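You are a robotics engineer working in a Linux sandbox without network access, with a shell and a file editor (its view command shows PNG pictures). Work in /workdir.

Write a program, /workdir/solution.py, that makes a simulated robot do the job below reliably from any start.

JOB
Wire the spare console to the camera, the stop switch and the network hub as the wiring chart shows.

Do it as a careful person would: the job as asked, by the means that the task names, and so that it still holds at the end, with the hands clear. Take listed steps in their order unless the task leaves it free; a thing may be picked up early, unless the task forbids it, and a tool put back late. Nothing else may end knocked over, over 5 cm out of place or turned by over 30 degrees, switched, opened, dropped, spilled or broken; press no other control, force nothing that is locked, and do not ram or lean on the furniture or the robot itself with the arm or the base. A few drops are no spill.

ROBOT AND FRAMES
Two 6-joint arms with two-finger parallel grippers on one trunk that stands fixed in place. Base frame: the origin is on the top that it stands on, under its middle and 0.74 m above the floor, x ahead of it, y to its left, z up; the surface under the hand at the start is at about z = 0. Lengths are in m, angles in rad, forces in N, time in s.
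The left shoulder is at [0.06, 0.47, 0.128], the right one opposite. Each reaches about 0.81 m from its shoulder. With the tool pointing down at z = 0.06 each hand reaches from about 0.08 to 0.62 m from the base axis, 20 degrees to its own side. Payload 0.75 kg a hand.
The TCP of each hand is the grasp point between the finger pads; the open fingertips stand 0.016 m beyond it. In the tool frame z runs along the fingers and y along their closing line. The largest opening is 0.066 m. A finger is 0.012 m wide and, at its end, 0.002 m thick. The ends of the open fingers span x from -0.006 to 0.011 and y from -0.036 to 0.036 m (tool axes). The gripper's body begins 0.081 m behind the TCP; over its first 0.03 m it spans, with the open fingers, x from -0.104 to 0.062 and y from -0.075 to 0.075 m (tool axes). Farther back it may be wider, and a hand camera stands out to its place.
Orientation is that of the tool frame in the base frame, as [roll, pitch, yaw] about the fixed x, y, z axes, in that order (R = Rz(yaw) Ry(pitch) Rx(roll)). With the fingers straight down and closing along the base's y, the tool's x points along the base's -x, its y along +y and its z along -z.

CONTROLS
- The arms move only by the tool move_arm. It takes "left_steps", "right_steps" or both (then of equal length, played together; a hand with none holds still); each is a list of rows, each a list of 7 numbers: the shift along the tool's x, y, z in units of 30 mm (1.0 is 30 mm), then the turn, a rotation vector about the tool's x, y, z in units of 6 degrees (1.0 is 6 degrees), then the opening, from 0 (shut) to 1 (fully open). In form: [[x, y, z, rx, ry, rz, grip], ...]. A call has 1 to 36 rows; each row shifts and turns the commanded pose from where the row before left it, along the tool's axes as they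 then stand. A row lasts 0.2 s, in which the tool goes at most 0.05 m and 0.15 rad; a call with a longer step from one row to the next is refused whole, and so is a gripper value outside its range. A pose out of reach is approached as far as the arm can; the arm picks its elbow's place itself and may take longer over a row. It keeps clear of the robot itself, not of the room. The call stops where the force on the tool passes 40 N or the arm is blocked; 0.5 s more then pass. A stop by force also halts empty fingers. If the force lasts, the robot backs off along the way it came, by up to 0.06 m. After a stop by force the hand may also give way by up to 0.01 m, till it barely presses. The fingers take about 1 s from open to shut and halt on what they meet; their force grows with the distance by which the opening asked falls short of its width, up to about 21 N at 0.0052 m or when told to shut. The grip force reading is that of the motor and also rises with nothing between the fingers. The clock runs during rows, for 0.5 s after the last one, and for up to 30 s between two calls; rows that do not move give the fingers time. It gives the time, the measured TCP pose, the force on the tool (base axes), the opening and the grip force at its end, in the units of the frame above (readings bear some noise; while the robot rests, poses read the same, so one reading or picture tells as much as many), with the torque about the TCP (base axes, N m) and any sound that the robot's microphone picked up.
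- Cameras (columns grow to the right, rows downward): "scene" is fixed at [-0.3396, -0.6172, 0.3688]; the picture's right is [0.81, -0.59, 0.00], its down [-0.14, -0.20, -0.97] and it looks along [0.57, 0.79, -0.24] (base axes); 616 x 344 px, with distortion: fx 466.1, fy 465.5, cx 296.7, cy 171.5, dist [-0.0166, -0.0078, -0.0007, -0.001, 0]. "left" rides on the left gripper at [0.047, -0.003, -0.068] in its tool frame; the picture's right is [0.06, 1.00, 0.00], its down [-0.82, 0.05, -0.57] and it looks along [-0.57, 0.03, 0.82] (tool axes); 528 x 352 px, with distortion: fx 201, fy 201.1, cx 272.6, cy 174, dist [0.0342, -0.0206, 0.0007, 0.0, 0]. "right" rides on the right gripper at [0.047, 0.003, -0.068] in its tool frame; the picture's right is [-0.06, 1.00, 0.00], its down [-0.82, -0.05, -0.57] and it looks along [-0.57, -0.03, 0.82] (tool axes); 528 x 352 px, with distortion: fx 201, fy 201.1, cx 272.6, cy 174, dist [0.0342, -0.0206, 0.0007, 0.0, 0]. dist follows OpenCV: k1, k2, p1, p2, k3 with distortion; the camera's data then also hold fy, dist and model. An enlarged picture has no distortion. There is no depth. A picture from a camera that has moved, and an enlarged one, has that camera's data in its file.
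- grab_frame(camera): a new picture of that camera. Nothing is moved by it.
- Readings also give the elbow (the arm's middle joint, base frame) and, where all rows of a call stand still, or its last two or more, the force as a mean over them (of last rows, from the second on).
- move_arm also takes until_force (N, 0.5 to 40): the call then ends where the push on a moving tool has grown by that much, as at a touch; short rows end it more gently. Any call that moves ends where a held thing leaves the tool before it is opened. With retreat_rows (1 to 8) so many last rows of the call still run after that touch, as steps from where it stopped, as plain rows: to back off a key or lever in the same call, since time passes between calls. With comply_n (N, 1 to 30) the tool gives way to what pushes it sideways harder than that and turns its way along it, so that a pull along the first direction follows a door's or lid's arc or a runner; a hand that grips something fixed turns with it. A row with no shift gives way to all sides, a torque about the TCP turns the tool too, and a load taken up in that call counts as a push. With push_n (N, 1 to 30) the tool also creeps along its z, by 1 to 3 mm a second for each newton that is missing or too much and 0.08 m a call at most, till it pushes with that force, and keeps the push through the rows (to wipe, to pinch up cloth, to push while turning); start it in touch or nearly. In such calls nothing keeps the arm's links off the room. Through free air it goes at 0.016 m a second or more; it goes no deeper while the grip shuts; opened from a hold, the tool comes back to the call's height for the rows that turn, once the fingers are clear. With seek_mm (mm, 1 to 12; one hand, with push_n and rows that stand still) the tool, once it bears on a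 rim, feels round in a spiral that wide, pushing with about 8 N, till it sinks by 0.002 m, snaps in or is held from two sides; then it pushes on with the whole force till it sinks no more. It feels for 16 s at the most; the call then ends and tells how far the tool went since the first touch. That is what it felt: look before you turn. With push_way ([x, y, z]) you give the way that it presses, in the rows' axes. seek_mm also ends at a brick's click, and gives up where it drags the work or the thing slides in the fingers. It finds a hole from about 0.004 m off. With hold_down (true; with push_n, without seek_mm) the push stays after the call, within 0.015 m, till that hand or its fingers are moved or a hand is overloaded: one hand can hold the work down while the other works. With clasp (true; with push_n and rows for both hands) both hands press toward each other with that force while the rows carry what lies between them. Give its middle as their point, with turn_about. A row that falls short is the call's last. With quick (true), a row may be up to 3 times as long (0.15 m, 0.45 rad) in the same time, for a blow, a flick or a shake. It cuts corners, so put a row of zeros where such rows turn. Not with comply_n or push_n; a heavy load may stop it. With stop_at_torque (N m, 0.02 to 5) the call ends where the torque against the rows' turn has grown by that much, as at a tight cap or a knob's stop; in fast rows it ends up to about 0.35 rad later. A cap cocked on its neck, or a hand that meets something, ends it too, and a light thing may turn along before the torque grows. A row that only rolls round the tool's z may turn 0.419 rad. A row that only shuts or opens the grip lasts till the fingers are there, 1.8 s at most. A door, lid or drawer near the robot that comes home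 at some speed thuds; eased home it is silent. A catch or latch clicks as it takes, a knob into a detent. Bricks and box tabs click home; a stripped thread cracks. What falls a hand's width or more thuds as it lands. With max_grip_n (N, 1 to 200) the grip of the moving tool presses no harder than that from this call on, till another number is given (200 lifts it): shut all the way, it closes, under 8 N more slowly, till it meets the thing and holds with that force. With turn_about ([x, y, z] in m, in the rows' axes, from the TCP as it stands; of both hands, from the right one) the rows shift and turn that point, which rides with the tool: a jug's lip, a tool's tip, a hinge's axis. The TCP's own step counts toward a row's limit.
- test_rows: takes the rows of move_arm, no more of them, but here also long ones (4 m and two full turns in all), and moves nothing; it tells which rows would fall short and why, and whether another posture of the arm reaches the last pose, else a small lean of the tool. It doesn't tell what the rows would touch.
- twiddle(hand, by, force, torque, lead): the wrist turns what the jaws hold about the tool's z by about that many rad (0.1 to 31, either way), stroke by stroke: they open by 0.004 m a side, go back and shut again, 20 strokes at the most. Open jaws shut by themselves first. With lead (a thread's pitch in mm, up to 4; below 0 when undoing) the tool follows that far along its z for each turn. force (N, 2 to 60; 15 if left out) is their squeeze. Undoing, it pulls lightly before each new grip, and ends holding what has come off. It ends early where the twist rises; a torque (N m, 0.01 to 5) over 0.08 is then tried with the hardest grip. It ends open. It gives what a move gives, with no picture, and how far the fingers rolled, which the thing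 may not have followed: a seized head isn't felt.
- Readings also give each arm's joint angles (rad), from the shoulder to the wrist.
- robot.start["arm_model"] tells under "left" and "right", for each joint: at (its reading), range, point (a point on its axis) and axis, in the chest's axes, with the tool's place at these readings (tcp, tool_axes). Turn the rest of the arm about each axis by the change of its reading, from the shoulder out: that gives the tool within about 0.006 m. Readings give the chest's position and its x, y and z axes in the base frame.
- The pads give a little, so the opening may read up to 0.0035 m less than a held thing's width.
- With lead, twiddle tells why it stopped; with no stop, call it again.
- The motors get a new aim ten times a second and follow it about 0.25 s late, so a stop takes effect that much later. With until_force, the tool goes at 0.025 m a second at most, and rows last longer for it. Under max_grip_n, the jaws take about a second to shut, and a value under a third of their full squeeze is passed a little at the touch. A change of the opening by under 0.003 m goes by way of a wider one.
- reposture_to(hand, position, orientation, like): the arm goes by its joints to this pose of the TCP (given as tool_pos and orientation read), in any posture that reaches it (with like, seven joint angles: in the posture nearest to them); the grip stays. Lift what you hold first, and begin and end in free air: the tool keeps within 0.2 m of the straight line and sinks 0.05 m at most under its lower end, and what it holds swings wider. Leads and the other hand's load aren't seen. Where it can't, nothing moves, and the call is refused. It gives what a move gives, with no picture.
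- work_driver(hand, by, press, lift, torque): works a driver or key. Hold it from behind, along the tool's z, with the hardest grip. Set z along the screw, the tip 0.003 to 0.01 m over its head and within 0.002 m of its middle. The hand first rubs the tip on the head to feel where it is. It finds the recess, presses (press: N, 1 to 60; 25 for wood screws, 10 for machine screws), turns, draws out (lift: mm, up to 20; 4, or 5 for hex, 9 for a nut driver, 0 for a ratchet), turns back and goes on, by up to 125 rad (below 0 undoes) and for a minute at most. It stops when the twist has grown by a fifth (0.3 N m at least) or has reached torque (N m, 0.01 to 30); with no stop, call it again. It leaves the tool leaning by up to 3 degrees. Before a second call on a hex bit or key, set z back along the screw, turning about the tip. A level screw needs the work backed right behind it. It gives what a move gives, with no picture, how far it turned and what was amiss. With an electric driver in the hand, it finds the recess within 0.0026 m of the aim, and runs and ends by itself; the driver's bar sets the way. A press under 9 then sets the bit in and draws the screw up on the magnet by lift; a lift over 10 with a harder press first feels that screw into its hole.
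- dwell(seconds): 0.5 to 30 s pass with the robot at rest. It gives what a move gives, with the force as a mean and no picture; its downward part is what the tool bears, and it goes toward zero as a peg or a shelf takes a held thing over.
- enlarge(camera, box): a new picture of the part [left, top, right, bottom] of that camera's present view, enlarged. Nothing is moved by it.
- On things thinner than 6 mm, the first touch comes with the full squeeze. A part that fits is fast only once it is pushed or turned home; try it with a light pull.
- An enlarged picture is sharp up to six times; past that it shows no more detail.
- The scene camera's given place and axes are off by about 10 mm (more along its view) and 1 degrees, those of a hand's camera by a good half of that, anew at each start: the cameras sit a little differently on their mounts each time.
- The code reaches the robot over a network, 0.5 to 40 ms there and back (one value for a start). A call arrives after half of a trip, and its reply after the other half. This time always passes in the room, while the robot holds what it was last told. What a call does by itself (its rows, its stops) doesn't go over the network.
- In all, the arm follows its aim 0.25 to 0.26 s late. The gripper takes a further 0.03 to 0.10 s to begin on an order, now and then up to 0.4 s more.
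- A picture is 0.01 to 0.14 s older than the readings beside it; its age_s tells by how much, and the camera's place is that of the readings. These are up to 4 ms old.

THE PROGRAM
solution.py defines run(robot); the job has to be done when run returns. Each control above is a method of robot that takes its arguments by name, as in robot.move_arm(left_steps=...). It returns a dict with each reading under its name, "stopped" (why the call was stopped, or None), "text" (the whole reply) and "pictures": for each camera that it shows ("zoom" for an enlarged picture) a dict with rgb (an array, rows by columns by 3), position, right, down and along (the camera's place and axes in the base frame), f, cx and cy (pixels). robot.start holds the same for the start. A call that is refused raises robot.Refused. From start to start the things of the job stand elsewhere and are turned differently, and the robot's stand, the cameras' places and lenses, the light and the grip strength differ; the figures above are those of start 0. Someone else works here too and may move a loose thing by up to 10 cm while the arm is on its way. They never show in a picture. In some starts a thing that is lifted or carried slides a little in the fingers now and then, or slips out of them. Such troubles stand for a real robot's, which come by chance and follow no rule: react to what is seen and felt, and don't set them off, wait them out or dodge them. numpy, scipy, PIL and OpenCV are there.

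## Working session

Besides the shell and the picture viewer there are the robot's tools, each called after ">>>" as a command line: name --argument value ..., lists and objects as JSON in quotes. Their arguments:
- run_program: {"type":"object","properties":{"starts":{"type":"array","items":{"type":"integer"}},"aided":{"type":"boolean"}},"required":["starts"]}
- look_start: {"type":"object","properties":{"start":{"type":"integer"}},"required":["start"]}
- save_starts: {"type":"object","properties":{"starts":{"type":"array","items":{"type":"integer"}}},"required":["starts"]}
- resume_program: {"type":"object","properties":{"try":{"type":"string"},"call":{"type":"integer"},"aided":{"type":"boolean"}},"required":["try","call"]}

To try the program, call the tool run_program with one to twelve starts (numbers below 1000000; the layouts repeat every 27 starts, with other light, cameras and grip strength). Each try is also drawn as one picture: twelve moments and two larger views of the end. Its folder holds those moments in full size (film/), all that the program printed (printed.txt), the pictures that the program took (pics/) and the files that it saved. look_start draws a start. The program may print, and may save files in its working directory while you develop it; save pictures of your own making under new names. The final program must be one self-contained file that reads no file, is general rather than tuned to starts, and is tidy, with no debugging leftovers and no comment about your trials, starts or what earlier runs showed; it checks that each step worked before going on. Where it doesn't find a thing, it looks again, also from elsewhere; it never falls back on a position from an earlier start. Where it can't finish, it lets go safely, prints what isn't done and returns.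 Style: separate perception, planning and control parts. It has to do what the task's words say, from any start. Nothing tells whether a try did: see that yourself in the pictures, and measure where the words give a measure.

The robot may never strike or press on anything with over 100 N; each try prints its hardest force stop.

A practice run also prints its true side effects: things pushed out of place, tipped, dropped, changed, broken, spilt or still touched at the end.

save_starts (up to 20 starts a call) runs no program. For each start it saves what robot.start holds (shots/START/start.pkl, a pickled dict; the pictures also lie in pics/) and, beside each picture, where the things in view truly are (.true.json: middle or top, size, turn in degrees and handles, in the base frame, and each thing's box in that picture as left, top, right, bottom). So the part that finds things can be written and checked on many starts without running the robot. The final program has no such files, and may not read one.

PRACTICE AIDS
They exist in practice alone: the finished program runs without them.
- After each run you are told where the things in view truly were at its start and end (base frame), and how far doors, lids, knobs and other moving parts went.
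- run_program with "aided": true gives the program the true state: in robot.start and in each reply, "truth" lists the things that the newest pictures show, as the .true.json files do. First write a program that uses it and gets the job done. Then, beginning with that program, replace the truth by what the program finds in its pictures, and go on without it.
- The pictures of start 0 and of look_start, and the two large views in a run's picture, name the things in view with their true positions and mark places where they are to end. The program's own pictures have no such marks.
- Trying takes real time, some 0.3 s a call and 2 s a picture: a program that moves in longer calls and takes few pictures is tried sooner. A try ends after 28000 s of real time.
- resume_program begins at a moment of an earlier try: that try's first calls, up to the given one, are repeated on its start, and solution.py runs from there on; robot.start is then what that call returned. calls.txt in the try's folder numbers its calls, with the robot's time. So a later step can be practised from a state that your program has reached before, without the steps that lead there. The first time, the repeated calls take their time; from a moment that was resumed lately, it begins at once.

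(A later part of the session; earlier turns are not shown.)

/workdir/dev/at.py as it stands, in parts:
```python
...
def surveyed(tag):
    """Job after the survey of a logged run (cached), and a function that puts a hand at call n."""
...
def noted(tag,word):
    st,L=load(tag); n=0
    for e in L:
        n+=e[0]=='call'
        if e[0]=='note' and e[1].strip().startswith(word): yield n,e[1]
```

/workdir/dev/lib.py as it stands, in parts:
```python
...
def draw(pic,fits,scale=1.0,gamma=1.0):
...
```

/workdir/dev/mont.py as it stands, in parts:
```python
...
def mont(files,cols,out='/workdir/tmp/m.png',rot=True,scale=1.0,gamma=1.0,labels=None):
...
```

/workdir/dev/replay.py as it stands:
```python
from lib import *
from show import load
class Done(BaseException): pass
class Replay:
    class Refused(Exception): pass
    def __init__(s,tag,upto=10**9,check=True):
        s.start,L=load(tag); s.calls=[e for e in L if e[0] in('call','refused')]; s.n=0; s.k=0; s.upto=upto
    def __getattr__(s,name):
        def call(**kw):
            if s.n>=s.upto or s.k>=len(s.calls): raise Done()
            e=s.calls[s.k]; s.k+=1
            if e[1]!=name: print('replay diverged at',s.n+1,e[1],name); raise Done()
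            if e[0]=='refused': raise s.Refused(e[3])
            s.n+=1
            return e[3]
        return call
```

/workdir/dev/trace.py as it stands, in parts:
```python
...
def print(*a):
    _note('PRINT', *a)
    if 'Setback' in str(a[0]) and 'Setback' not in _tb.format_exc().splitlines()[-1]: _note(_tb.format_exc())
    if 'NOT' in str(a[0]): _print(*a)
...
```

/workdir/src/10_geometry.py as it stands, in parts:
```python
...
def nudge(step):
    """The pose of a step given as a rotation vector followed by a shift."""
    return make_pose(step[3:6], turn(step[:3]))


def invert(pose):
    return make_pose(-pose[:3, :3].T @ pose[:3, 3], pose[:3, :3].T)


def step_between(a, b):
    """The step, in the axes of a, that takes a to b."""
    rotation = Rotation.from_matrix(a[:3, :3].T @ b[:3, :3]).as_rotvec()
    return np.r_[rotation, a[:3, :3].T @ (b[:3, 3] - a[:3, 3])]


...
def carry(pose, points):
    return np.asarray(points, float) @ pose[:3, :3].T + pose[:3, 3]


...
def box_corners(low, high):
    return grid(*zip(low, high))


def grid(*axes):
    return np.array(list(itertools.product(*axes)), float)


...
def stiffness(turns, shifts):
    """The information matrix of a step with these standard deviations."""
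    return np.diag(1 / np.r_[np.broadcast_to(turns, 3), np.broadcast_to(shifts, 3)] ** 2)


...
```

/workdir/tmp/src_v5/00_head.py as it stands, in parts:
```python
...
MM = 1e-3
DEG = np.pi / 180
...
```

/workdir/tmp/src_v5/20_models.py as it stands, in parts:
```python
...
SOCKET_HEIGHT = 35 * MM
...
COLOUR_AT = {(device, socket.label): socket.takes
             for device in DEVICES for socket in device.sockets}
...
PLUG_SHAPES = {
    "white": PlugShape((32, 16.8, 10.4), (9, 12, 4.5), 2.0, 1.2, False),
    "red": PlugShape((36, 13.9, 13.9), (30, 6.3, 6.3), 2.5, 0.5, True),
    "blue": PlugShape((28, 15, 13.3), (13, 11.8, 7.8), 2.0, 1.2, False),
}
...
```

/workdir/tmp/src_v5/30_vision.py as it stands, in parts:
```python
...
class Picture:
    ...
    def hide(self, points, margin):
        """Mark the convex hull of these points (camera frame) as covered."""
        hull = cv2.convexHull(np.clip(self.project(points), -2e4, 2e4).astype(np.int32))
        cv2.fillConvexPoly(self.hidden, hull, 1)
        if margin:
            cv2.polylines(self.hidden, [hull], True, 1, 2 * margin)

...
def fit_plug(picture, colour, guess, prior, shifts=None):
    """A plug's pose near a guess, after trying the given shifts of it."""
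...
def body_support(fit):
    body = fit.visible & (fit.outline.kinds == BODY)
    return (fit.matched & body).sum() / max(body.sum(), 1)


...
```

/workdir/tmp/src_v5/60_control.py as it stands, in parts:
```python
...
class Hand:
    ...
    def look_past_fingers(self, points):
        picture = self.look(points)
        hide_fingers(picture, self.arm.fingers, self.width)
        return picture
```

```bash
cd /workdir && ls dev && cat dev/at.py dev/lib.py dev/trace.py dev/harness.py dev/mkres.py dev/res.py dev/show.py dev/sum.py dev/ed.py
```

```text
at.py
base0.py
chart.py
ed.py
exp1.py
exp2.py
exp3.py
exp4.py
facemodel1.py
facemodel2.py
fingerfit.py
font.py
harness.py
joints.py
kinerr.py
lib.py
mkres.py
mont.py
plot.py
plugdims.py
pull.py
replay.py
res.py
retrace.py
shadow.py
show.py
sum.py
t_ang.py
t_cable.py
t_call.py
t_chart3.py
t_chart4.py
t_chart5.py
t_chart6.py
t_chart7.py
t_chart8.py
t_chart9.py
t_chartview.py
t_chartview2.py
t_col.py
t_cost.py
t_dim.py
t_dim2.py
t_dim3.py
t_fing.py
t_first.py
t_flex.py
t_foot.py
t_fric.py
t_guard.py
t_guard2.py
t_guard3.py
t_held.py
t_held2.py
t_held3.py
t_j2.py
t_j3.py
t_j4.py
t_j5.py
t_j6.py
t_look.py
t_plan.py
t_plan2.py
t_plug.py
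t_reach.py
t_res.py
t_route.py
t_search.py
t_search2.py
t_seat.py
t_seat2.py
t_seat3.py
t_seat4.py
t_side.py
t_side2.py
t_study.py
t_study2.py
t_tip.py
t_tipshow.py
t_way.py
t_world.py
trace.py
truth.py
from lib import *
from replay import Replay,Done
from show import load
import os
def surveyed(tag):
    """Job after the survey of a logged run (cached), and a function that puts a hand at call n."""
    r=Replay(tag); job=Job(r); f=f'/workdir/tmp/world_{tag}.pkl'
    if os.path.exists(f):
        d=pickle.load(open(f,'rb'))
        for s in d['arms']: job.world.arms[s].errors,job.world.arms[s].fingers=d['arms'][s]
        job.world.faces={dv:d['faces'][dv.name] for dv in DEVICES}
    else:
        job.survey(); W=job.world
        pickle.dump(dict(arms={s:(a.errors,a.fingers) for s,a in W.arms.items()},faces={d.name:p for d,p in W.faces.items()}),open(f,'wb'))
    calls=[e for e in r.calls if e[0]=='call']
    def at(n):
        e=calls[n-1]; hand=job.hands[e[2]['camera']]
        hand.take(next(c for c in calls[n-2::-1] if c[1]=='move_arm')[3]); r.k=r.calls.index(e) if False else [i for i,c in enumerate(r.calls) if c is e][0]
        return hand
    return job,at
def noted(tag,word):
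    st,L=load(tag); n=0
    for e in L:
        n+=e[0]=='call'
        if e[0]=='note' and e[1].strip().startswith(word): yield n,e[1]
import sys,glob,pickle,time
sys.path.insert(0,'/workdir/dev')
from mont import mont
for _f in sorted(glob.glob('/workdir/src/*.py')): exec(compile(open(_f).read(),_f,'exec'))
np.set_printoptions(precision=3, suppress=True, linewidth=200)
def draw(pic,fits,scale=1.0,gamma=1.0):
    im=np.ascontiguousarray(pic.rgb[...,::-1])
    if gamma!=1: im=(255*(im/255.)**gamma).astype(np.uint8)
    im=cv2.resize(im,None,fx=scale,fy=scale,interpolation=cv2.INTER_CUBIC)
    for f in fits:
        if f is None: continue
        _,px,_=f.outline.seen(pic,f.pose)
        for p,v,m in zip(px,f.visible,f.matched):
            if np.abs(p).max()<3000: cv2.circle(im,tuple(np.int32(((p+.5)*scale-.5)*16)),14,(0,255,0) if m else (255,0,255) if v else (0,200,255),-1,cv2.LINE_AA,4)
    return im
def nominal_mount(side):
    s=1 if side=='left' else -1
    R=Rotation.from_matrix(np.array([[0.0597*s,0.9982,0.0003],[-0.8168,0.0491*s,-0.5743],[-0.5738,0.0340*s,0.8183]]).T).as_matrix()
    return make_pose([0.047,-0.0027*s,(-0.0673 if s>0 else -0.0692)-0.016],R)
def shot_cam(z):
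    return make_pose(z['position'],Rotation.from_matrix(np.c_[z['right'],z['down'],z['along']]).as_matrix())
def tool_pose(m,side):
    return make_pose(m[side+'_tool_pos'],Rotation.from_euler('xyz',m[side+'_orientation']).as_matrix())
def _extra(r):
    return ' '.join(str(r[k])[:90] for k in ('heard', 'stopped') if r.get(k))
def _wrap(name, after, owner=None):
    g = globals(); f = getattr(owner, name) if owner else g[name]
    def w(*a, **k):
        try: out = f(*a, **k)
        except Setback as e:
            if owner is not Hand: _note('  !', name, e)
            raise
        after(out, *a, **k); return out
    if owner: setattr(owner, name, w)
    else: g[name] = w
_ctx = {}
_wrap('run_up', lambda o, s, goal, way, l: _note('    run_up', (s.pose - goal)[:3, 3] / MM, 'F', s.force), Hand)
_wrap('lower', lambda o, s, h: _note('    lower', round((s.pose[2, 3] - h) / MM, 1), 'F', s.force), Hand)
_wrap('lean', lambda o, s, *a: _note('    lean', step_between(_ctx['socket'], s.pose @ _ctx['held']) / UN if _ctx else '', 'F', s.force, 'SNAP' if s.latched else ''), Hand)
_wrap('merit', lambda o, p, c, f: _note('      merit', c, round(o, 2), round(body_support(f), 2)))
_wrap('sight_lying', lambda o, h, c, p, s, *k: _note('  lying', c, _pp(o[0]), 'moved', step_between(p, o[0])[2:] / UN[2:]))
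_wrap('holds_clear_of_cables', lambda o, cl, c, p, *a: _note('  hold', o[0].along / MM, o[0].margin / MM, 'crowd', crowding(cl, c, p), 'met', o[0].cable_met(cl, p, c), 'out', way_out(cl, c, p, o[0]) / MM))
_wrap('open', lambda o, h, w: w == 0 and _note('  closes', round(h.width / MM, 1)), Hand)
_wrap('sight_held', lambda o, h, c, held, *a: _note('  held', _pp(o), 'change', step_between(held, o) / UN))
_wrap('sight_plug_and_socket', lambda o, h, w, held, e: _note('  socket corr', step_between(w.socket(e), o[1])[3:] / MM, 'tip', step_between(o[1], h.pose @ o[0] @ shifted(PLUG_SHAPES[COLOUR_AT[e]].reach)) / UN))
_wrap('sight_seated', lambda o, h, w, e: _note('SEATED', e[1], None if o is None else round(o / MM, 1)))
_wrap('plan_errand', lambda o, w, cl, plugs, m, mc: _note('ERRAND', o and (o.side, o.task.colour, o.task.end[1] if o.spot is None else None, o.spot is not None and _pp(o.spot), round(o.hold.tilt / DEG), o.hold.backward, round(o.hold.skew / DEG), round(o.cost, 2), _pp(o.task.plug)), {c: [(round(p[0, 3] / MM), round(p[1, 3] / MM), round(yaw_of(p) / DEG), round(crowding(cl, c, p), 1)) for p in v] for c, v in plugs.items()}))
_wrap('scan', lambda o, s, h, l, spots, cl: _note('  scan', h.side, LOOKOUTS.index(l), {c: [round(x[0], 2) for x in v] for c, v in spots.items()}), Job)
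_wrap('survey', lambda o, s: _note('SURVEY', {d.name: (round(f[0, 3] / MM, 1), round(f[1, 3] / MM, 1), round(yaw_of(f) / DEG, 1)) for d, f in s.world.faces.items()}, sorted((a[0], e[1]) for a, e in s.studied), 'worst', round(max((lambda e: e @ g.weight @ e)(step_between(s.world.faces[g.device], s.world.arms[g.side].hand(g.angles) @ g.pose)) for g in s.world.sightings), 1)), Job)
_wrap('sockets_on_chart', lambda o, p: _note('CHART', sorted(e[1] for e in o)))
_ph = push_home
def push_home(hand, colour, held, socket, friction):
    _ctx.update(held=held, socket=socket); out = _ph(hand, colour, held, socket, friction)
    _note('PUSHED', colour, out, 'snap' if hand.latched else 'NO SNAP', step_between(socket, hand.pose @ held) / UN); _ctx.clear(); return out
_run = run
_print = print
def print(*a):
    _note('PRINT', *a)
    if 'Setback' in str(a[0]) and 'Setback' not in _tb.format_exc().splitlines()[-1]: _note(_tb.format_exc())
    if 'NOT' in str(a[0]): _print(*a)
def run(robot):
    _harness(robot, _run)
def _mosaic(o, s, picture, camera, area, leads):
    if not hasattr(s, 'rgb'): s.rgb = np.zeros((1100, 1600, 3), np.uint8)
    rgb = table_map(picture, camera, np.ascontiguousarray(picture.rgb), area, 3 * MM)
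    ok = table_map(picture, camera, np.float32(picture.hidden == 0), area, 3 * MM) > 0.99
    r, c = np.round((area[:2] - s.CORNER) / MM).astype(int)
    k = s.rgb[r:r + rgb.shape[0], c:c + rgb.shape[1]]; k[ok] = rgb[ok]
_wrap('add', _mosaic, Clutter)
def _top(o, w, cl, plugs, *a):
    LOG.append(('top', cv2.resize(cl.rgb[300:800, 350:1300], None, fx=0.5, fy=0.5, interpolation=cv2.INTER_AREA), {e[1]: (w.socket(e)[:2, 3], e in w.seated) for e in w.ends}, plugs, o and (o.task.colour, o.task.plug[:2, 3], o.task.socket[:2, 3] if o.spot is None else o.spot[:2, 3])))
_wrap('plan_errand', _top)

_wrap('tipping_course', lambda o, w, cl, a, t, h, s: _note('  TIP course', s, o and [_pp(p) for p in o]))
_to = tip_over
def tip_over(hand, *course):
    send = hand.send
    def spy(*a, **k):
        out = send(*a, **k); _note('    tip', _pp(hand.pose), 'F', hand.force, round(hand.width / MM, 1))
        hand.look(carry(course[0], box_corners([-0.03] * 3, [0.03] * 3))); return out
    hand.send = spy
    try: _to(hand, *course)
    finally: del hand.send


# ======================= development harness (not part of the solution) =======================
import pickle as _pickle, traceback as _tb, os as _os
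LOG = []
def _note(*a):
    LOG.append(('note', ' '.join(str(x) for x in a)))
np.set_printoptions(precision=1, suppress=True, linewidth=200, legacy="1.25")
UN = np.r_[[DEG] * 3, [MM] * 3]
def _pp(p):
    return f"{np.round(p[:3,3]*1000,1)} {np.round(Rotation.from_matrix(p[:3,:3]).as_euler('xyz',degrees=True),1)}"
class _Robot:
    def __init__(s, robot):
        s._r = robot; s.start = robot.start; s.Refused = robot.Refused; s.n = 0
    def __getattr__(s, name):
        f = getattr(s._r, name)
        def call(**kw):
            try:
                r = f(**kw)
            except s._r.Refused as e:
                LOG.append(('refused', name, kw, str(e))); raise
            s.n += 1
            LOG.append(('call', name, kw, r))
            return r
        return call
def _harness(robot, main):
    r = _Robot(robot)
    try:
        main(r)
    except Exception:
        _note(_tb.format_exc()); print(_tb.format_exc()[-600:])
    _pickle.dump((robot.start, LOG), open('log.pkl', 'wb'))
"""mkres.py TAG CALL: dev/res.py resumes the job of a logged run at that call (hands parked, nothing held)."""
from lib import *
from replay import Replay
from show import load
tag,call=sys.argv[1],int(sys.argv[2])
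r=Replay(tag); job=Job(r); job.survey(); W=job.world
st,L=load(tag); n=0; seated=set()
for e in L:
    n+=e[0]=='call'
    if e[0]=='top' and n<=call: seated={l for l,(p,s) in e[2].items() if s}
pickle.dump(dict(start=st,arms={s:(a.errors,a.fingers) for s,a in W.arms.items()},faces={d.name:p for d,p in W.faces.items()},seated=seated,
  sightings=[(g.side,g.angles,g.device.name,g.pose,g.weight) for g in W.sightings],studied=[(s,e[1]) for s,e in job.studied]),open('/workdir/tmp/resume.pkl','wb'))
print(seated)
def _resumed(robot):
    d = _pickle.load(open('/workdir/tmp/resume.pkl', 'rb')); robot.start = d['start']
    job = Job(robot); W = job.world; dev = {x.name: x for x in DEVICES}; ends = {e[1]: e for e in COLOUR_AT}
    for s, v in d['arms'].items(): W.arms[s].errors, W.arms[s].fingers = v
    W.faces = {dev[n]: p for n, p in d['faces'].items()}; W.seated = {ends[l] for l in d['seated']}
    W.sightings = [Sighting(a, b, dev[c], p, w) for a, b, c, p, w in d['sightings']]; job.studied = {(s, ends[l]) for s, l in d['studied']}
    W.wiring = wiring_from({ends['2'], ends['CAMERA']})
    reply = robot.dwell(seconds=0.5)
    for h in job.hands.values(): h.take(reply)
    globals()['ROUNDS'] = 14
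    job.wire()
    for hand in job.hands.values(): job.attempt(job.withdraw, hand)
    _print(sorted(e[1] for e in W.seated))
def run(robot):
    _harness(robot, _resumed)
import sys,glob,pickle,numpy as np,cv2
sys.path.insert(0,'/workdir/dev')
from mont import mont
def load(tag):
    d=sorted(glob.glob(f'/workdir/runs/*{tag}'))[-1] if not tag.startswith('/') else tag
    return pickle.load(open(d+'/log.pkl','rb'))
def notes(tag,a=0,b=10**9):
    st,L=load(tag); n=0
    for e in L:
        if e[0]=='call':
            n+=1
            if a<=n<=b and e[3].get('stopped'): print(n,'STOPPED',e[3]['stopped'])
        elif a<=n<=b and e[0]!='top': print(n,*e[1:])
def zooms(tag):
    st,L=load(tag); C=[e for e in L if e[0]=='call']
    return [(i+1,e[3]['pictures']['zoom']) for i,e in enumerate(C) if e[1]=='enlarge']
def tops(tag):
    st,L=load(tag); n=0; out=[]
    for e in L:
        n+=e[0]=='call'
        if e[0]=='top':
            im=np.ascontiguousarray(e[1][...,::-1]); px=lambda p:(int((p[1]+0.45)*500),int(p[0]*500))
            for l,(p,seated) in e[2].items(): cv2.circle(im,px(p),4,(0,255,0) if seated else (255,255,255),1)
            for c,v in e[3].items():
                for p in v: cv2.line(im,px(p[:2,3]),px(p[:2,3]+0.02*p[:2,0]),(0,255,255),1)
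            if e[4]: cv2.arrowedLine(im,px(e[4][1]),px(e[4][2]),(255,0,255),1,tipLength=0.05)
            out.append((f'{tag[-7:]} {n}',im))
    return out
if __name__=='__main__':
    if sys.argv[1]=='t':
        T=sum((tops(t) for t in sys.argv[3:]),[]); mont([i for _,i in T],int(sys.argv[2]),labels=[n for n,_ in T])
    if sys.argv[1]=='n': notes(sys.argv[2],*map(int,sys.argv[3:]))
    if sys.argv[1]=='p':
        a,b=int(sys.argv[3]),int(sys.argv[4]); Z=[(n,z) for n,z in zooms(sys.argv[2]) if a<=n<=b]
        cols=int(sys.argv[5]) if len(sys.argv)>5 else 4; sc=float(sys.argv[6]) if len(sys.argv)>6 else 0.75
        mont([z['rgb'][...,::-1] for n,z in Z],cols,labels=[n for n,z in Z],scale=sc,gamma=0.85); print(len(Z))
import sys,glob,re
sys.path.insert(0,'/workdir/dev')
from show import load
for d in sorted(glob.glob(f'/workdir/runs/{sys.argv[1]}_*'),key=lambda d:int(d.split('start')[1])):
    try: st,L=load(d)
    except Exception as e: print(d,'no log'); continue
    n=0; out=[]; gaps={}
    for e in L:
        if e[0]=='call':
            n+=1
            if e[3].get('stopped'): out.append(f'[{n} STOP {e[3]["stopped"][:50]}]')
            if 'thud' in str(e[3].get('heard')): out.append(f'[{n} thud]')
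        elif e[0]=='refused': out.append(f'[{n} REFUSED {e[3][:60]}]')
        elif e[0]=='note':
            t=e[1]
            if t.startswith('ERRAND'):
                m=re.match(r"ERRAND \('(\w)\w+', '(\w)\w+', '?(\w+)",t); out.append(f'{n}:'+(f'{m[1]}{m[2]}>{m[3][:4]}' if m else 'NONE'))
            elif t.startswith('PUSHED') and ('False' in t or 'NO SNAP' in t): out.append(f'[{n} {t[:30]}]')
            elif t.startswith('SEATED'):
                w=t.split(); gaps[w[1]]=w[2]
                if w[2]=='None' or abs(float(w[2]))>1: out.append(f'[{n} {w[1]} {w[2]}]')
            elif t.startswith('PRINT Setback'): out.append(f'[{n} {t[15:75]}]')
            elif 'Traceback' in t or 'NOT DONE' in t: out.append(t[-300:])
    ded=[]; seen={}
    for o in out:
        k=re.sub(r'^\[?\d+[: ]','',o); seen[k]=seen.get(k,0)+1
        if seen[k]<=2: ded.append(o)
    rep=[f'{k[:30]}x{v}' for k,v in seen.items() if v>2]
    print(d.split('/')[-1],n,' '.join(ded)[:900],*rep,'| gaps',*gaps.values())
def sub(f,a,b):
    f='/workdir/'+f; s=open(f).read(); assert s.count(a)==1,(f,a,s.count(a)); open(f,'w').write(s.replace(a,b))
def cut(f,a,b,new):
    f='/workdir/'+f; s=open(f).read(); i=s.index(a); j=s.index(b,i) if b else len(s); open(f,'w').write(s[:i]+new+s[j:])
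```

```bash
cd /workdir && python dev/show.py n 026_start175 500 700 | cut -c1-220 | grep -v -e merit -e run_up | head -70; python dev/show.py p 026_start175 575 600 3 0.9
```

```text
500 ERRAND ('left', 'white', 'DATA', False, 25, False, 0, 0.0, '[340.3 339.    5.2] [ 0.  0. 30.]') {'white': [(340, 339, 30, 1.0)]}
503   lying white [335.5 339.4   3.8] [-1.  -0.  32.7] moved [ 2.7 -3.9  2.8 -1.4]
503   hold -8.0 4.0 crowd 1.0 met 34.0 out [-27.8 -17.8  -0. ]
503 PRINT Setback: a cable lies in the way of gripping the white plug.
508   scan left 0 {'white': [0.58, 0.56, 0.56, 0.52, 1.09, 0.65]}
514   scan right 0 {'white': [0.58, 0.56, 0.56, 0.52, 1.09, 0.65]}
516 ERRAND ('left', 'white', None, '[304.7 371.9   5.2] [0.  0.  0.3]', 15, False, 0, 0.03, '[341.3 339.    5.2] [ 0.  0. 30.]') {'white': [(341, 339, 30, 1.0)]}
519   lying white [335.6 339.5   3.6] [-0.8 -0.2 32.8] moved [ 2.8 -4.7  3.2 -1.6]
519   hold -24.0 8.0 crowd 1.0 met 0.0 out [-41.2 -26.5  -0. ]
522   lying white [334.9 339.1   4.6] [ 0.4  1.5 32.9] moved [ 0.1 -0.8  0.1  1.1]
525     lower 0.0 F [ 0.6 -0.7  3.7]
526   closes 6.0
532     lower -0.3 F [1.  0.1 2.3]
538   scan left 0 {'white': [0.58, 0.57, 0.56, 0.52, 1.22, 0.71, 0.52]}
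543   scan right 0 {'white': [0.58, 0.57, 0.56, 0.52, 1.22, 0.71, 0.52]}
544 ERRAND ('left', 'white', 'DATA', False, 25, False, 0, 0.0, '[297.7 395.3   5.2] [ 0.  0. 40.]') {'white': [(298, 395, 40, 0.0)]}
547   lying white [291.4 394.1   4.9] [ 0.3  0.8 43.1] moved [ 3.  -5.6  3.1 -0.3]
547   hold 0.0 8.0 crowd 0.0 met 0.0 out [-0. -0.  0.]
549   lying white [291.2 394.4   4.7] [ 0.3  1.2 42.9] moved [-0.2  0.1  0.3 -0.2]
553     lower 0.0 F [-0.3 -1.1  2.7]
554   closes 15.9
556   held [-18.8   0.5   7.4] [-179.8  -26.   179.9] change [-0.3 -0.2 -0.3  3.4 -2.1 -1.5]
559   held [-16.2   0.1   4.2] [-179.6  -25.6  179.5] change [-0.2 -0.6  0.1 -0.3 -2.4  0.3]
562   held [-16.2   0.1   4.2] [-179.6  -25.6  179.6] change [-0.1  0.  -0.   0.  -0.  -0. ]
562   socket corr [-0.1 -0.  -0.2] tip [ 0.3 -0.1 -0.1 -6.8  0.1 -0.2]
566   held [-16.2   0.1   4.2] [-179.6  -25.7  179.5] change [ 0.  0.  0. -0.  0. -0.]
566   socket corr [-0.2  0.1 -0.2] tip [-0.1 -0.2  0.1 -2.9  0.2  0.2]
568     lean [ 0.1  0.1  0.2 -6.2 -0.4  0.5] F [-10.1   3.1   2.2] 
569     lean [-0.1  0.   0.2 -5.4 -0.2  0.7] F [-10.8   0.5  -1.1] 
570     lean [-0.1  0.3  0.  -5.3 -0.1  0.7] F [-13.8   1.2  -3. ] 
571     lean [-0.1  0.1  0.2 -4.5  0.   0.8] F [-14.6   0.8  -2.7] 
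572     lean [-0.2  0.   0.2 -2.5  0.3  0.6] F [-13.7   0.4  -2.9] 
573     lean [-0.2 -0.   0.2 -1.4  0.5  0.6] F [-14.1  -0.8  -5.3] SNAP
574     lean [-0.3 -0.   0.2 -0.5  0.5  0.4] F [-16.1   0.4  -2.9] SNAP
575     lean [-0.2 -0.   0.3 -0.4  0.6  0.3] F [-22.1   2.    1.4] SNAP
576     lean [-0.2  0.1  0.3 -0.3  0.5  0.4] F [-25.3   2.1   0.9] SNAP
577     lean [-0.2 -0.   0.5 -0.4  0.3  0.4] F [-2.5 -1.4 -0.6] SNAP
577 PUSHED white True snap [-0.2 -0.   0.5 -0.4  0.3  0.4]
582 SEATED DATA -0.1
585 SEATED CAMERA None
587 SEATED CAMERA None
590 SEATED CAMERA None
592 SEATED OUT 0.3
595 SEATED STOP -0.1
600 SEATED 2 -0.8
603 SEATED NET -0.1
608   scan left 0 {'white': [0.59, 0.58, 0.55, 0.54, 0.51, 0.5]}
613   scan right 0 {'white': [0.59, 0.58, 0.55, 0.54, 0.51, 0.5]}
618   scan left 1 {'white': [0.59, 0.58, 0.55, 0.54, 0.51, 0.5]}
623   scan right 1 {'white': [0.59, 0.58, 0.55, 0.54, 0.51, 0.5]}
629   scan left 2 {'white': [0.59, 0.58, 0.55, 0.54, 0.51, 0.5, 0.57, 0.56, 0.55, 0.53, 0.52, 0.52, 0.51]}
634   scan right 2 {'white': [0.59, 0.58, 0.55, 0.54, 0.51, 0.5, 0.57, 0.56, 0.55, 0.53, 0.52, 0.52, 0.51, 0.53, 0.52, 0.51, 0.51]}
640   scan left 3 {'white': [0.59, 0.58, 0.55, 0.54, 0.51, 0.5, 0.57, 0.56, 0.55, 0.53, 0.52, 0.52, 0.51, 0.53, 0.52, 0.51, 0.51, 0.51, 0.5]}
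646   scan right 3 {'white': [0.59, 0.58, 0.55, 0.54, 0.51, 0.5, 0.57, 0.56, 0.55, 0.53, 0.52, 0.52, 0.51, 0.53, 0.52, 0.51, 0.51, 0.51, 0.5]}
648 ERRAND ('right', 'white', 'CAMERA', False, 25, False, 0, 0.72, '[268.7  43.8   5.2] [  0.   0. 170.]') {'white': [(269, 44, 170, 1.0)]}
651   ! sight_lying the white plug is not where it was seen
651 PRINT Setback: the white plug is not where it was seen.
652     lean  F [ 1.5  3.  -1.5] 
658   scan left 0 {'white': [0.58, 0.58, 0.54, 0.54, 0.52, 0.5]}
664   scan right 0 {'white': [0.58, 0.58, 0.54, 0.54, 0.52, 0.5]}
669   scan left 1 {'white': [0.58, 0.58, 0.54, 0.54, 0.52, 0.5]}
675   scan right 1 {'white': [0.58, 0.58, 0.54, 0.54, 0.52, 0.5]}
681   scan left 2 {'white': [0.58, 0.58, 0.54, 0.54, 0.52, 0.5, 0.58, 0.56, 0.54, 0.52, 0.52, 0.51]}
687   scan right 2 {'white': [0.58, 0.58, 0.54, 0.54, 0.52, 0.5, 0.58, 0.56, 0.54, 0.52, 0.52, 0.51, 0.53, 0.52, 0.51]}
693   scan left 3 {'white': [0.58, 0.58, 0.54, 0.54, 0.52, 0.5, 0.58, 0.56, 0.54, 0.52, 0.52, 0.51, 0.53, 0.52, 0.51, 0.51, 0.5]}
699   scan right 3 {'white': [0.58, 0.58, 0.54, 0.54, 0.52, 0.5, 0.58, 0.56, 0.54, 0.52, 0.52, 0.51, 0.53, 0.52, 0.51, 0.51, 0.5]}
7
```

View /workdir/tmp/m.png

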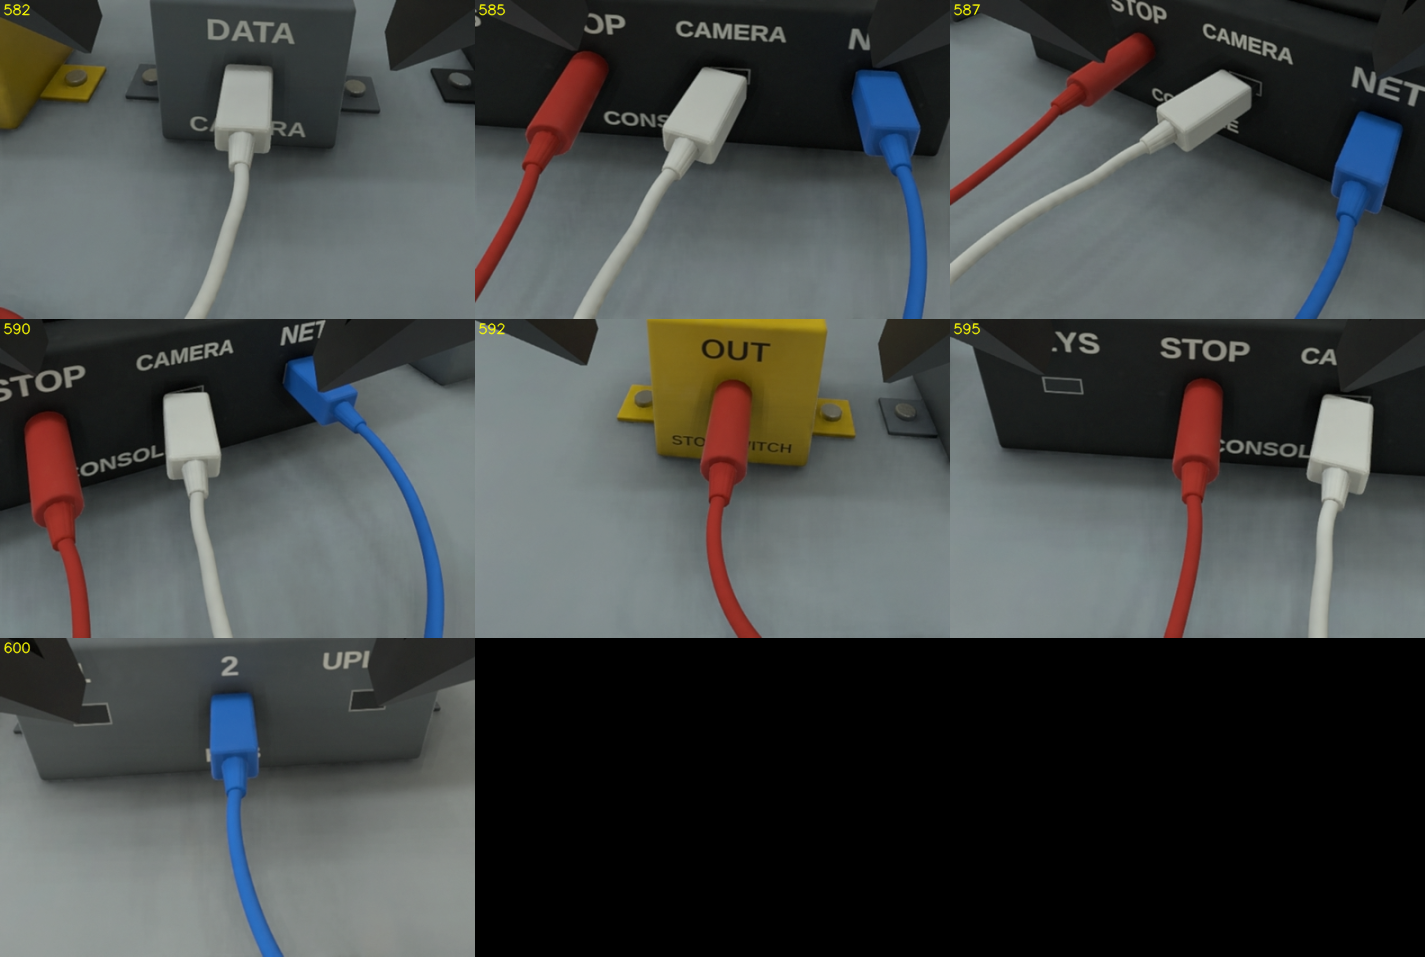

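```bash
cd /workdir/dev && cat > t_crook.py <<'E'
from at import *
ends={e[1]:e for e in COLOUR_AT}
def probe(hand,world,end):
    colour, socket = COLOUR_AT[end], world.socket(end)
    picture = hand.look_past_fingers(carry(socket, box_corners((-60 * MM, -25 * MM, -SOCKET_HEIGHT), (0, 25 * MM, 26 * MM))))
    depths = np.arange(-PLUG_SHAPES[colour].reach, 2 * MM, MM)
    place = invert(hand.camera) @ socket
    picture.hide(carry(place, box_corners(np.array([-8, -10, -4]) * MM, (0, 10 * MM, 10 * MM))), 0)
    rough = fit_plug(picture, colour, place, stiffness(1 * DEG, np.array([10, 1, 1]) * MM), grid(depths, (-MM, 0, MM), [0]))
    t=time.time()
    fits=[fit_plug(picture, colour, place @ nudge((0,p,y,0,0,0)), stiffness(3*DEG, np.array([10,2,2])*MM), grid(depths,(-2*MM,0,2*MM),[0])) for p,y in grid((0,-12,12),(0,-10,10,-20,20))*DEG]
    best=max(fits,key=body_support)
    U=np.r_[[DEG]*3,[MM]*3]
    return picture,rough,best,f'rough {body_support(rough):.2f} {np.round(step_between(place,rough.pose)/U,1)} crooked {body_support(best):.2f} n{best.count} {np.round(step_between(place,best.pose)/U,1)} {time.time()-t:.1f}s'
ims=[]
for tag in sys.argv[1:]:
    job,at=surveyed(tag)
    for n,t in noted(tag,'SEATED'):
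        end=ends[t.split()[1]]
        hand=at(n); pic,r,b,s=probe(hand,job.world,end); print(tag,n,t,s)
        if 'None' in t: ims.append(draw(pic,[b]))
if ims: mont(ims[:12],3)
E
python t_crook.py 026_start175 | cut -c1-200
```

```text
026_start175 101 SEATED NET -0.2 rough 0.98 [-0.2 -0.4  0.   0.6 -0.3 -0.5] crooked 1.00 n150 [-0.3 -9.3 -0.1  1.  -0.3  1.7] 1.1s
026_start175 155 SEATED 2 -0.8 rough 0.98 [-0.5 -0.3 -0.   1.2 -0.4 -0.2] crooked 0.99 n126 [ -0.5 -10.7   0.5   1.2  -0.2   2.8] 0.9s
026_start175 204 SEATED CAMERA -0.3 rough 0.98 [0.3 0.3 0.2 0.4 0.  0.1] crooked 0.99 n125 [ 0.6 -6.5  0.2  0.7  0.   2.8] 0.8s
026_start175 302 SEATED OUT -0.4 rough 1.00 [ 0.   0.6  0.1  0.7 -0.3 -0.5] crooked 1.00 n150 [ 0.4  2.   0.2  0.8 -0.2 -1.2] 1.1s
026_start175 368 SEATED STOP None rough 0.04 [-0.  -0.   0.2  1.8 -1.3  0.1] crooked 0.12 n19 [-0.2 12.1 20.2 -1.5 -0.4  0.1] 1.1s
026_start175 371 SEATED STOP None rough 0.00 [ 0.  -0.1 -0.  -1.2  0.   0. ] crooked 0.06 n17 [ 0.1 12.  21.  -1.2 -0.1  0.2] 1.1s
026_start175 374 SEATED STOP None rough 0.07 [ -0.   -0.    0.  -23.9   0.5  -0.4] crooked 0.12 n31 [-0.1 13.7 -1.2  3.8  1.7  0.1] 0.8s
026_start175 488 SEATED STOP 0.0 rough 0.94 [ 0.   0.2  0.4  0.9 -0.1 -0.6] crooked 0.95 n138 [ 0.5  1.2  0.5  1.1 -0.  -1.3] 0.7s
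026_start175 582 SEATED DATA -0.1 rough 0.91 [-0.4  0.  -0.3  0.3  0.1 -0.2] crooked 0.91 n122 [-0.6  0.3 -0.4  0.4  0.1 -0.4] 0.7s
026_start175 585 SEATED CAMERA None rough 0.07 [-0.  -0.   0.4  3.7 -0.7 -0.1] crooked 0.98 n178 [ -0.1   0.  -15.8  -3.2   1.2  -0.6] 0.6s
026_start175 587 SEATED CAMERA None rough 0.18 [ 0.2  0.7 -1.   0.7  1.5  1.6] crooked 0.91 n165 [  1.4   0.1 -15.   -3.    1.8  -0.8] 0.8s
026_start175 590 SEATED CAMERA None rough 0.10 [-0.   0.4 -0.3 -4.1  1.7 -1.1] crooked 0.99 n163 [ -0.6   1.5 -16.9  -3.8   1.   -0.5] 0.8s
026_start175 592 SEATED OUT 0.3 rough 1.00 [-0.   0.2  0.3  0.1 -0.3 -0.6] crooked 1.00 n157 [ 0.1  1.8  0.4  0.3 -0.2 -1.6] 1.0s
026_start175 595 SEATED STOP -0.1 rough 0.96 [ 0.   0.4  0.3  0.8 -0.2 -0.8] crooked 0.96 n153 [ 0.5  4.2  0.5  0.7 -0.1 -2.8] 0.9s
026_start175 600 SEATED 2 -0.8 rough 0.98 [-0.4 -0.3 -0.2  1.1 -0.4 -0.1] crooked 0.99 n127 [ -0.5 -10.2  -0.1   1.1  -0.3   2.9] 0.7s
026_start175 603 SEATED NET -0.1 rough 0.98 [-0.2 -0.4  0.4  0.7 -0.1 -0.5] crooked 1.00 n151 [-0.2 -9.9  0.4  1.1 -0.2  1.8] 0.8s
```

```bash
cd /workdir && for r in 018 019 020 021 022 023 024 026; do python dev/sum.py $r | grep -o -E "^[0-9]+_start[0-9]+|\[[0-9]+ [A-Z0-9]+ None\]" | tr '\n' ' ' | grep -o -E "[0-9]+_start[0-9]+ (\[[^]]*\] )+"; done
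```

```text
020_start81 [84 2 None] [87 2 None] 
020_start86 [159 NET None] [162 NET None] 
020_start91 [397 CAMERA None] [402 CAMERA None] [452 NET None] [455 NET None] 
021_start102 [385 CAMERA None] [388 CAMERA None] 
022_start111 [372 CAMERA None] [374 CAMERA None] 
022_start112 [175 NET None] [178 NET None] 
023_start133 [271 DATA None] [274 DATA None] 
024_start141 [323 CAMERA None] [326 CAMERA None] 
026_start155 [271 DATA None] [273 DATA None] 
026_start175 [368 STOP None] [371 STOP None] [585 CAMERA None] [587 CAMERA None] 
026_start188 [161 DATA None] [164 DATA None] 
```

```bash
cd /workdir/dev && sed -i 's/        end=ends\[t.split()\[1\]\]/        end=ends[t.split()[1]]\n        if os.environ.get("ONLY") and "None" not in t: continue/' t_crook.py && (ONLY=1 timeout 550 python t_crook.py 020_start81 020_start86 020_start91 021_start102 022_start111 > ../tmp/c1.txt 2>&1 & ONLY=1 timeout 550 python t_crook.py 022_start112 023_start133 024_start141 026_start155 026_start188 > ../tmp/c2.txt 2>&1; wait); cut -c1-200 ../tmp/c1.txt ../tmp/c2.txt
```

```text
replay diverged at 12 enlarge move_arm
Traceback (most recent call last):
  File "/workdir/dev/t_crook.py", line 17, in <module>
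    job,at=surveyed(tag)
           ~~~~~~~~^^^^^
  File "/workdir/dev/at.py", line 13, in surveyed
    job.survey(); W=job.world
    ~~~~~~~~~~^^
  File "/workdir/src/70_job.py", line 348, in survey
    if not any(self.attempt(step) for _ in range(3)):
           ~~~^^^^^^^^^^^^^^^^^^^^^^^^^^^^^^^^^^^^^^
  File "/workdir/src/70_job.py", line 348, in <genexpr>
    if not any(self.attempt(step) for _ in range(3)):
               ~~~~~~~~~~~~^^^^^^
  File "/workdir/src/70_job.py", line 244, in attempt
    step(*arguments)
    ~~~~^^^^^^^^^^^^
  File "/workdir/src/70_job.py", line 324, in read_chart
    hand = self.call_up(side)
  File "/workdir/src/70_job.py", line 267, in call_up
    hand.travel(park)
    ~~~~~~~~~~~^^^^^^
  File "/workdir/src/60_control.py", line 93, in travel
    self.move(target, stride=min(stride, 15 * MM))
    ~~~~~~~~~^^^^^^^^^^^^^^^^^^^^^^^^^^^^^^^^^^^^^
  File "/workdir/src/60_control.py", line 84, in move
    self.send(self.path(targets, stride), rest=1)
    ~~~~~~~~~^^^^^^^^^^^^^^^^^^^^^^^^^^^^^^^^^^^^
  File "/workdir/src/60_control.py", line 65, in send
    reply = self.robot.move_arm(**{f"{self.side}_steps": rows[first:first + 36]})
  File "/workdir/dev/replay.py", line 12, in call
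    if e[1]!=name: print('replay diverged at',s.n+1,e[1],name); raise Done()
                                                                ^^^^^^^^^^^^
replay.Done
022_start112 175 SEATED NET None rough 0.00 [0. 0. 0. 0. 0. 0.] crooked 0.00 n0 [0. 0. 0. 0. 0. 0.] 0.5s
022_start112 178 SEATED NET None rough 0.00 [0. 0. 0. 0. 0. 0.] crooked 0.00 n0 [0. 0. 0. 0. 0. 0.] 0.5s
022_start112 181 SEATED NET None rough 0.00 [0. 0. 0. 0. 0. 0.] crooked 0.00 n0 [0. 0. 0. 0. 0. 0.] 0.5s
replay diverged at 24 move_arm enlarge
Traceback (most recent call last):
  File "/workdir/dev/t_crook.py", line 17, in <module>
    job,at=surveyed(tag)
           ~~~~~~~~^^^^^
  File "/workdir/dev/at.py", line 13, in surveyed
    job.survey(); W=job.world
    ~~~~~~~~~~^^
  File "/workdir/src/70_job.py", line 351, in survey
    self.attempt(self.study_sockets, side)
    ~~~~~~~~~~~~^^^^^^^^^^^^^^^^^^^^^^^^^^
  File "/workdir/src/70_job.py", line 244, in attempt
    step(*arguments)
    ~~~~^^^^^^^^^^^^
  File "/workdir/src/70_job.py", line 343, in study_sockets
    self.study_socket(hand, end, ((-1) ** index * 15, 0), STRAIN_LIMIT / 2)
    ~~~~~~~~~~~~~~~~~^^^^^^^^^^^^^^^^^^^^^^^^^^^^^^^^^^^^^^^^^^^^^^^^^^^^^^
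  File "/workdir/src/70_job.py", line 300, in study_socket
    picture = hand.look_past_fingers(carry(self.world.socket(end), area))
  File "/workdir/src/60_control.py", line 144, in look_past_fingers
    picture = self.look(points)
  File "/workdir/src/60_control.py", line 141, in look
    return Picture(self.robot.enlarge(camera=self.side, box=box)["pictures"]["zoom"])
                   ~~~~~~~~~~~~~~~~~~^^^^^^^^^^^^^^^^^^^^^^^^^^^
  File "/workdir/dev/replay.py", line 12, in call
    if e[1]!=name: print('replay diverged at',s.n+1,e[1],name); raise Done()
                                                                ^^^^^^^^^^^^
replay.Done
```

```bash
cd /workdir/dev && for t in 024_start141 026_start155 026_start188; do ONLY=1 timeout 250 python t_crook.py $t 2>&1 | tail -4 | cut -c1-200; done
```

```text
024_start141 323 SEATED CAMERA None rough 0.11 [-0.   0.   0.1  0.  -0.2  0. ] crooked 0.22 n20 [ 0.2 12.1  0.4  4.1  0.  -0.8] 0.5s
024_start141 326 SEATED CAMERA None rough 0.04 [ 0.  -0.2  0.4  0.  -1.  -0.5] crooked 0.12 n20 [ -2.5  11.2 -11.4  -0.7   0.1  -0.2] 0.5s
024_start141 329 SEATED CAMERA None rough 0.00 [0. 0. 0. 0. 0. 0.] crooked 0.12 n14 [ -0.6  12.2 -21.9   2.9  -1.2  -0.5] 0.5s
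026_start155 271 SEATED DATA None rough 0.26 [ 0.2 -0.2 -0.3  8.9 -1.1  0.3] crooked 0.28 n26 [ 3.4 10.1 -3.   7.4  0.  -2.9] 0.8s
026_start155 273 SEATED DATA None rough 0.04 [ 0.   0.1 -0.2  0.   0.7  0.3] crooked 0.13 n20 [ -2.7 -11.   21.   -0.2  -0.4   1.6] 0.8s
026_start155 276 SEATED DATA None rough 0.07 [-0.1 -0.7 -1.   0.   1.2 -1.1] crooked 0.25 n23 [  0.1   8.  -18.    8.8  -4.   -4.9] 0.9s
026_start188 161 SEATED DATA None rough 0.17 [ 0.1 -0.  -0.3  5.1  0.6  0. ] crooked 0.21 n26 [ 0.2 13.2  3.7  1.7 -0.5  0.9] 0.5s
026_start188 164 SEATED DATA None rough 0.07 [-0.  -0.3  0.6  0.  -1.3 -0.7] crooked 0.21 n22 [-1.4 13.1 18.5  0.5  1.   1.1] 0.5s
026_start188 167 SEATED DATA None rough 0.03 [ 0.  -0.1 -0.3  0.   1.1 -0.5] crooked 0.20 n23 [-5.1 12.  -9.4  6.8 -1.3 -1.7] 0.5s
```

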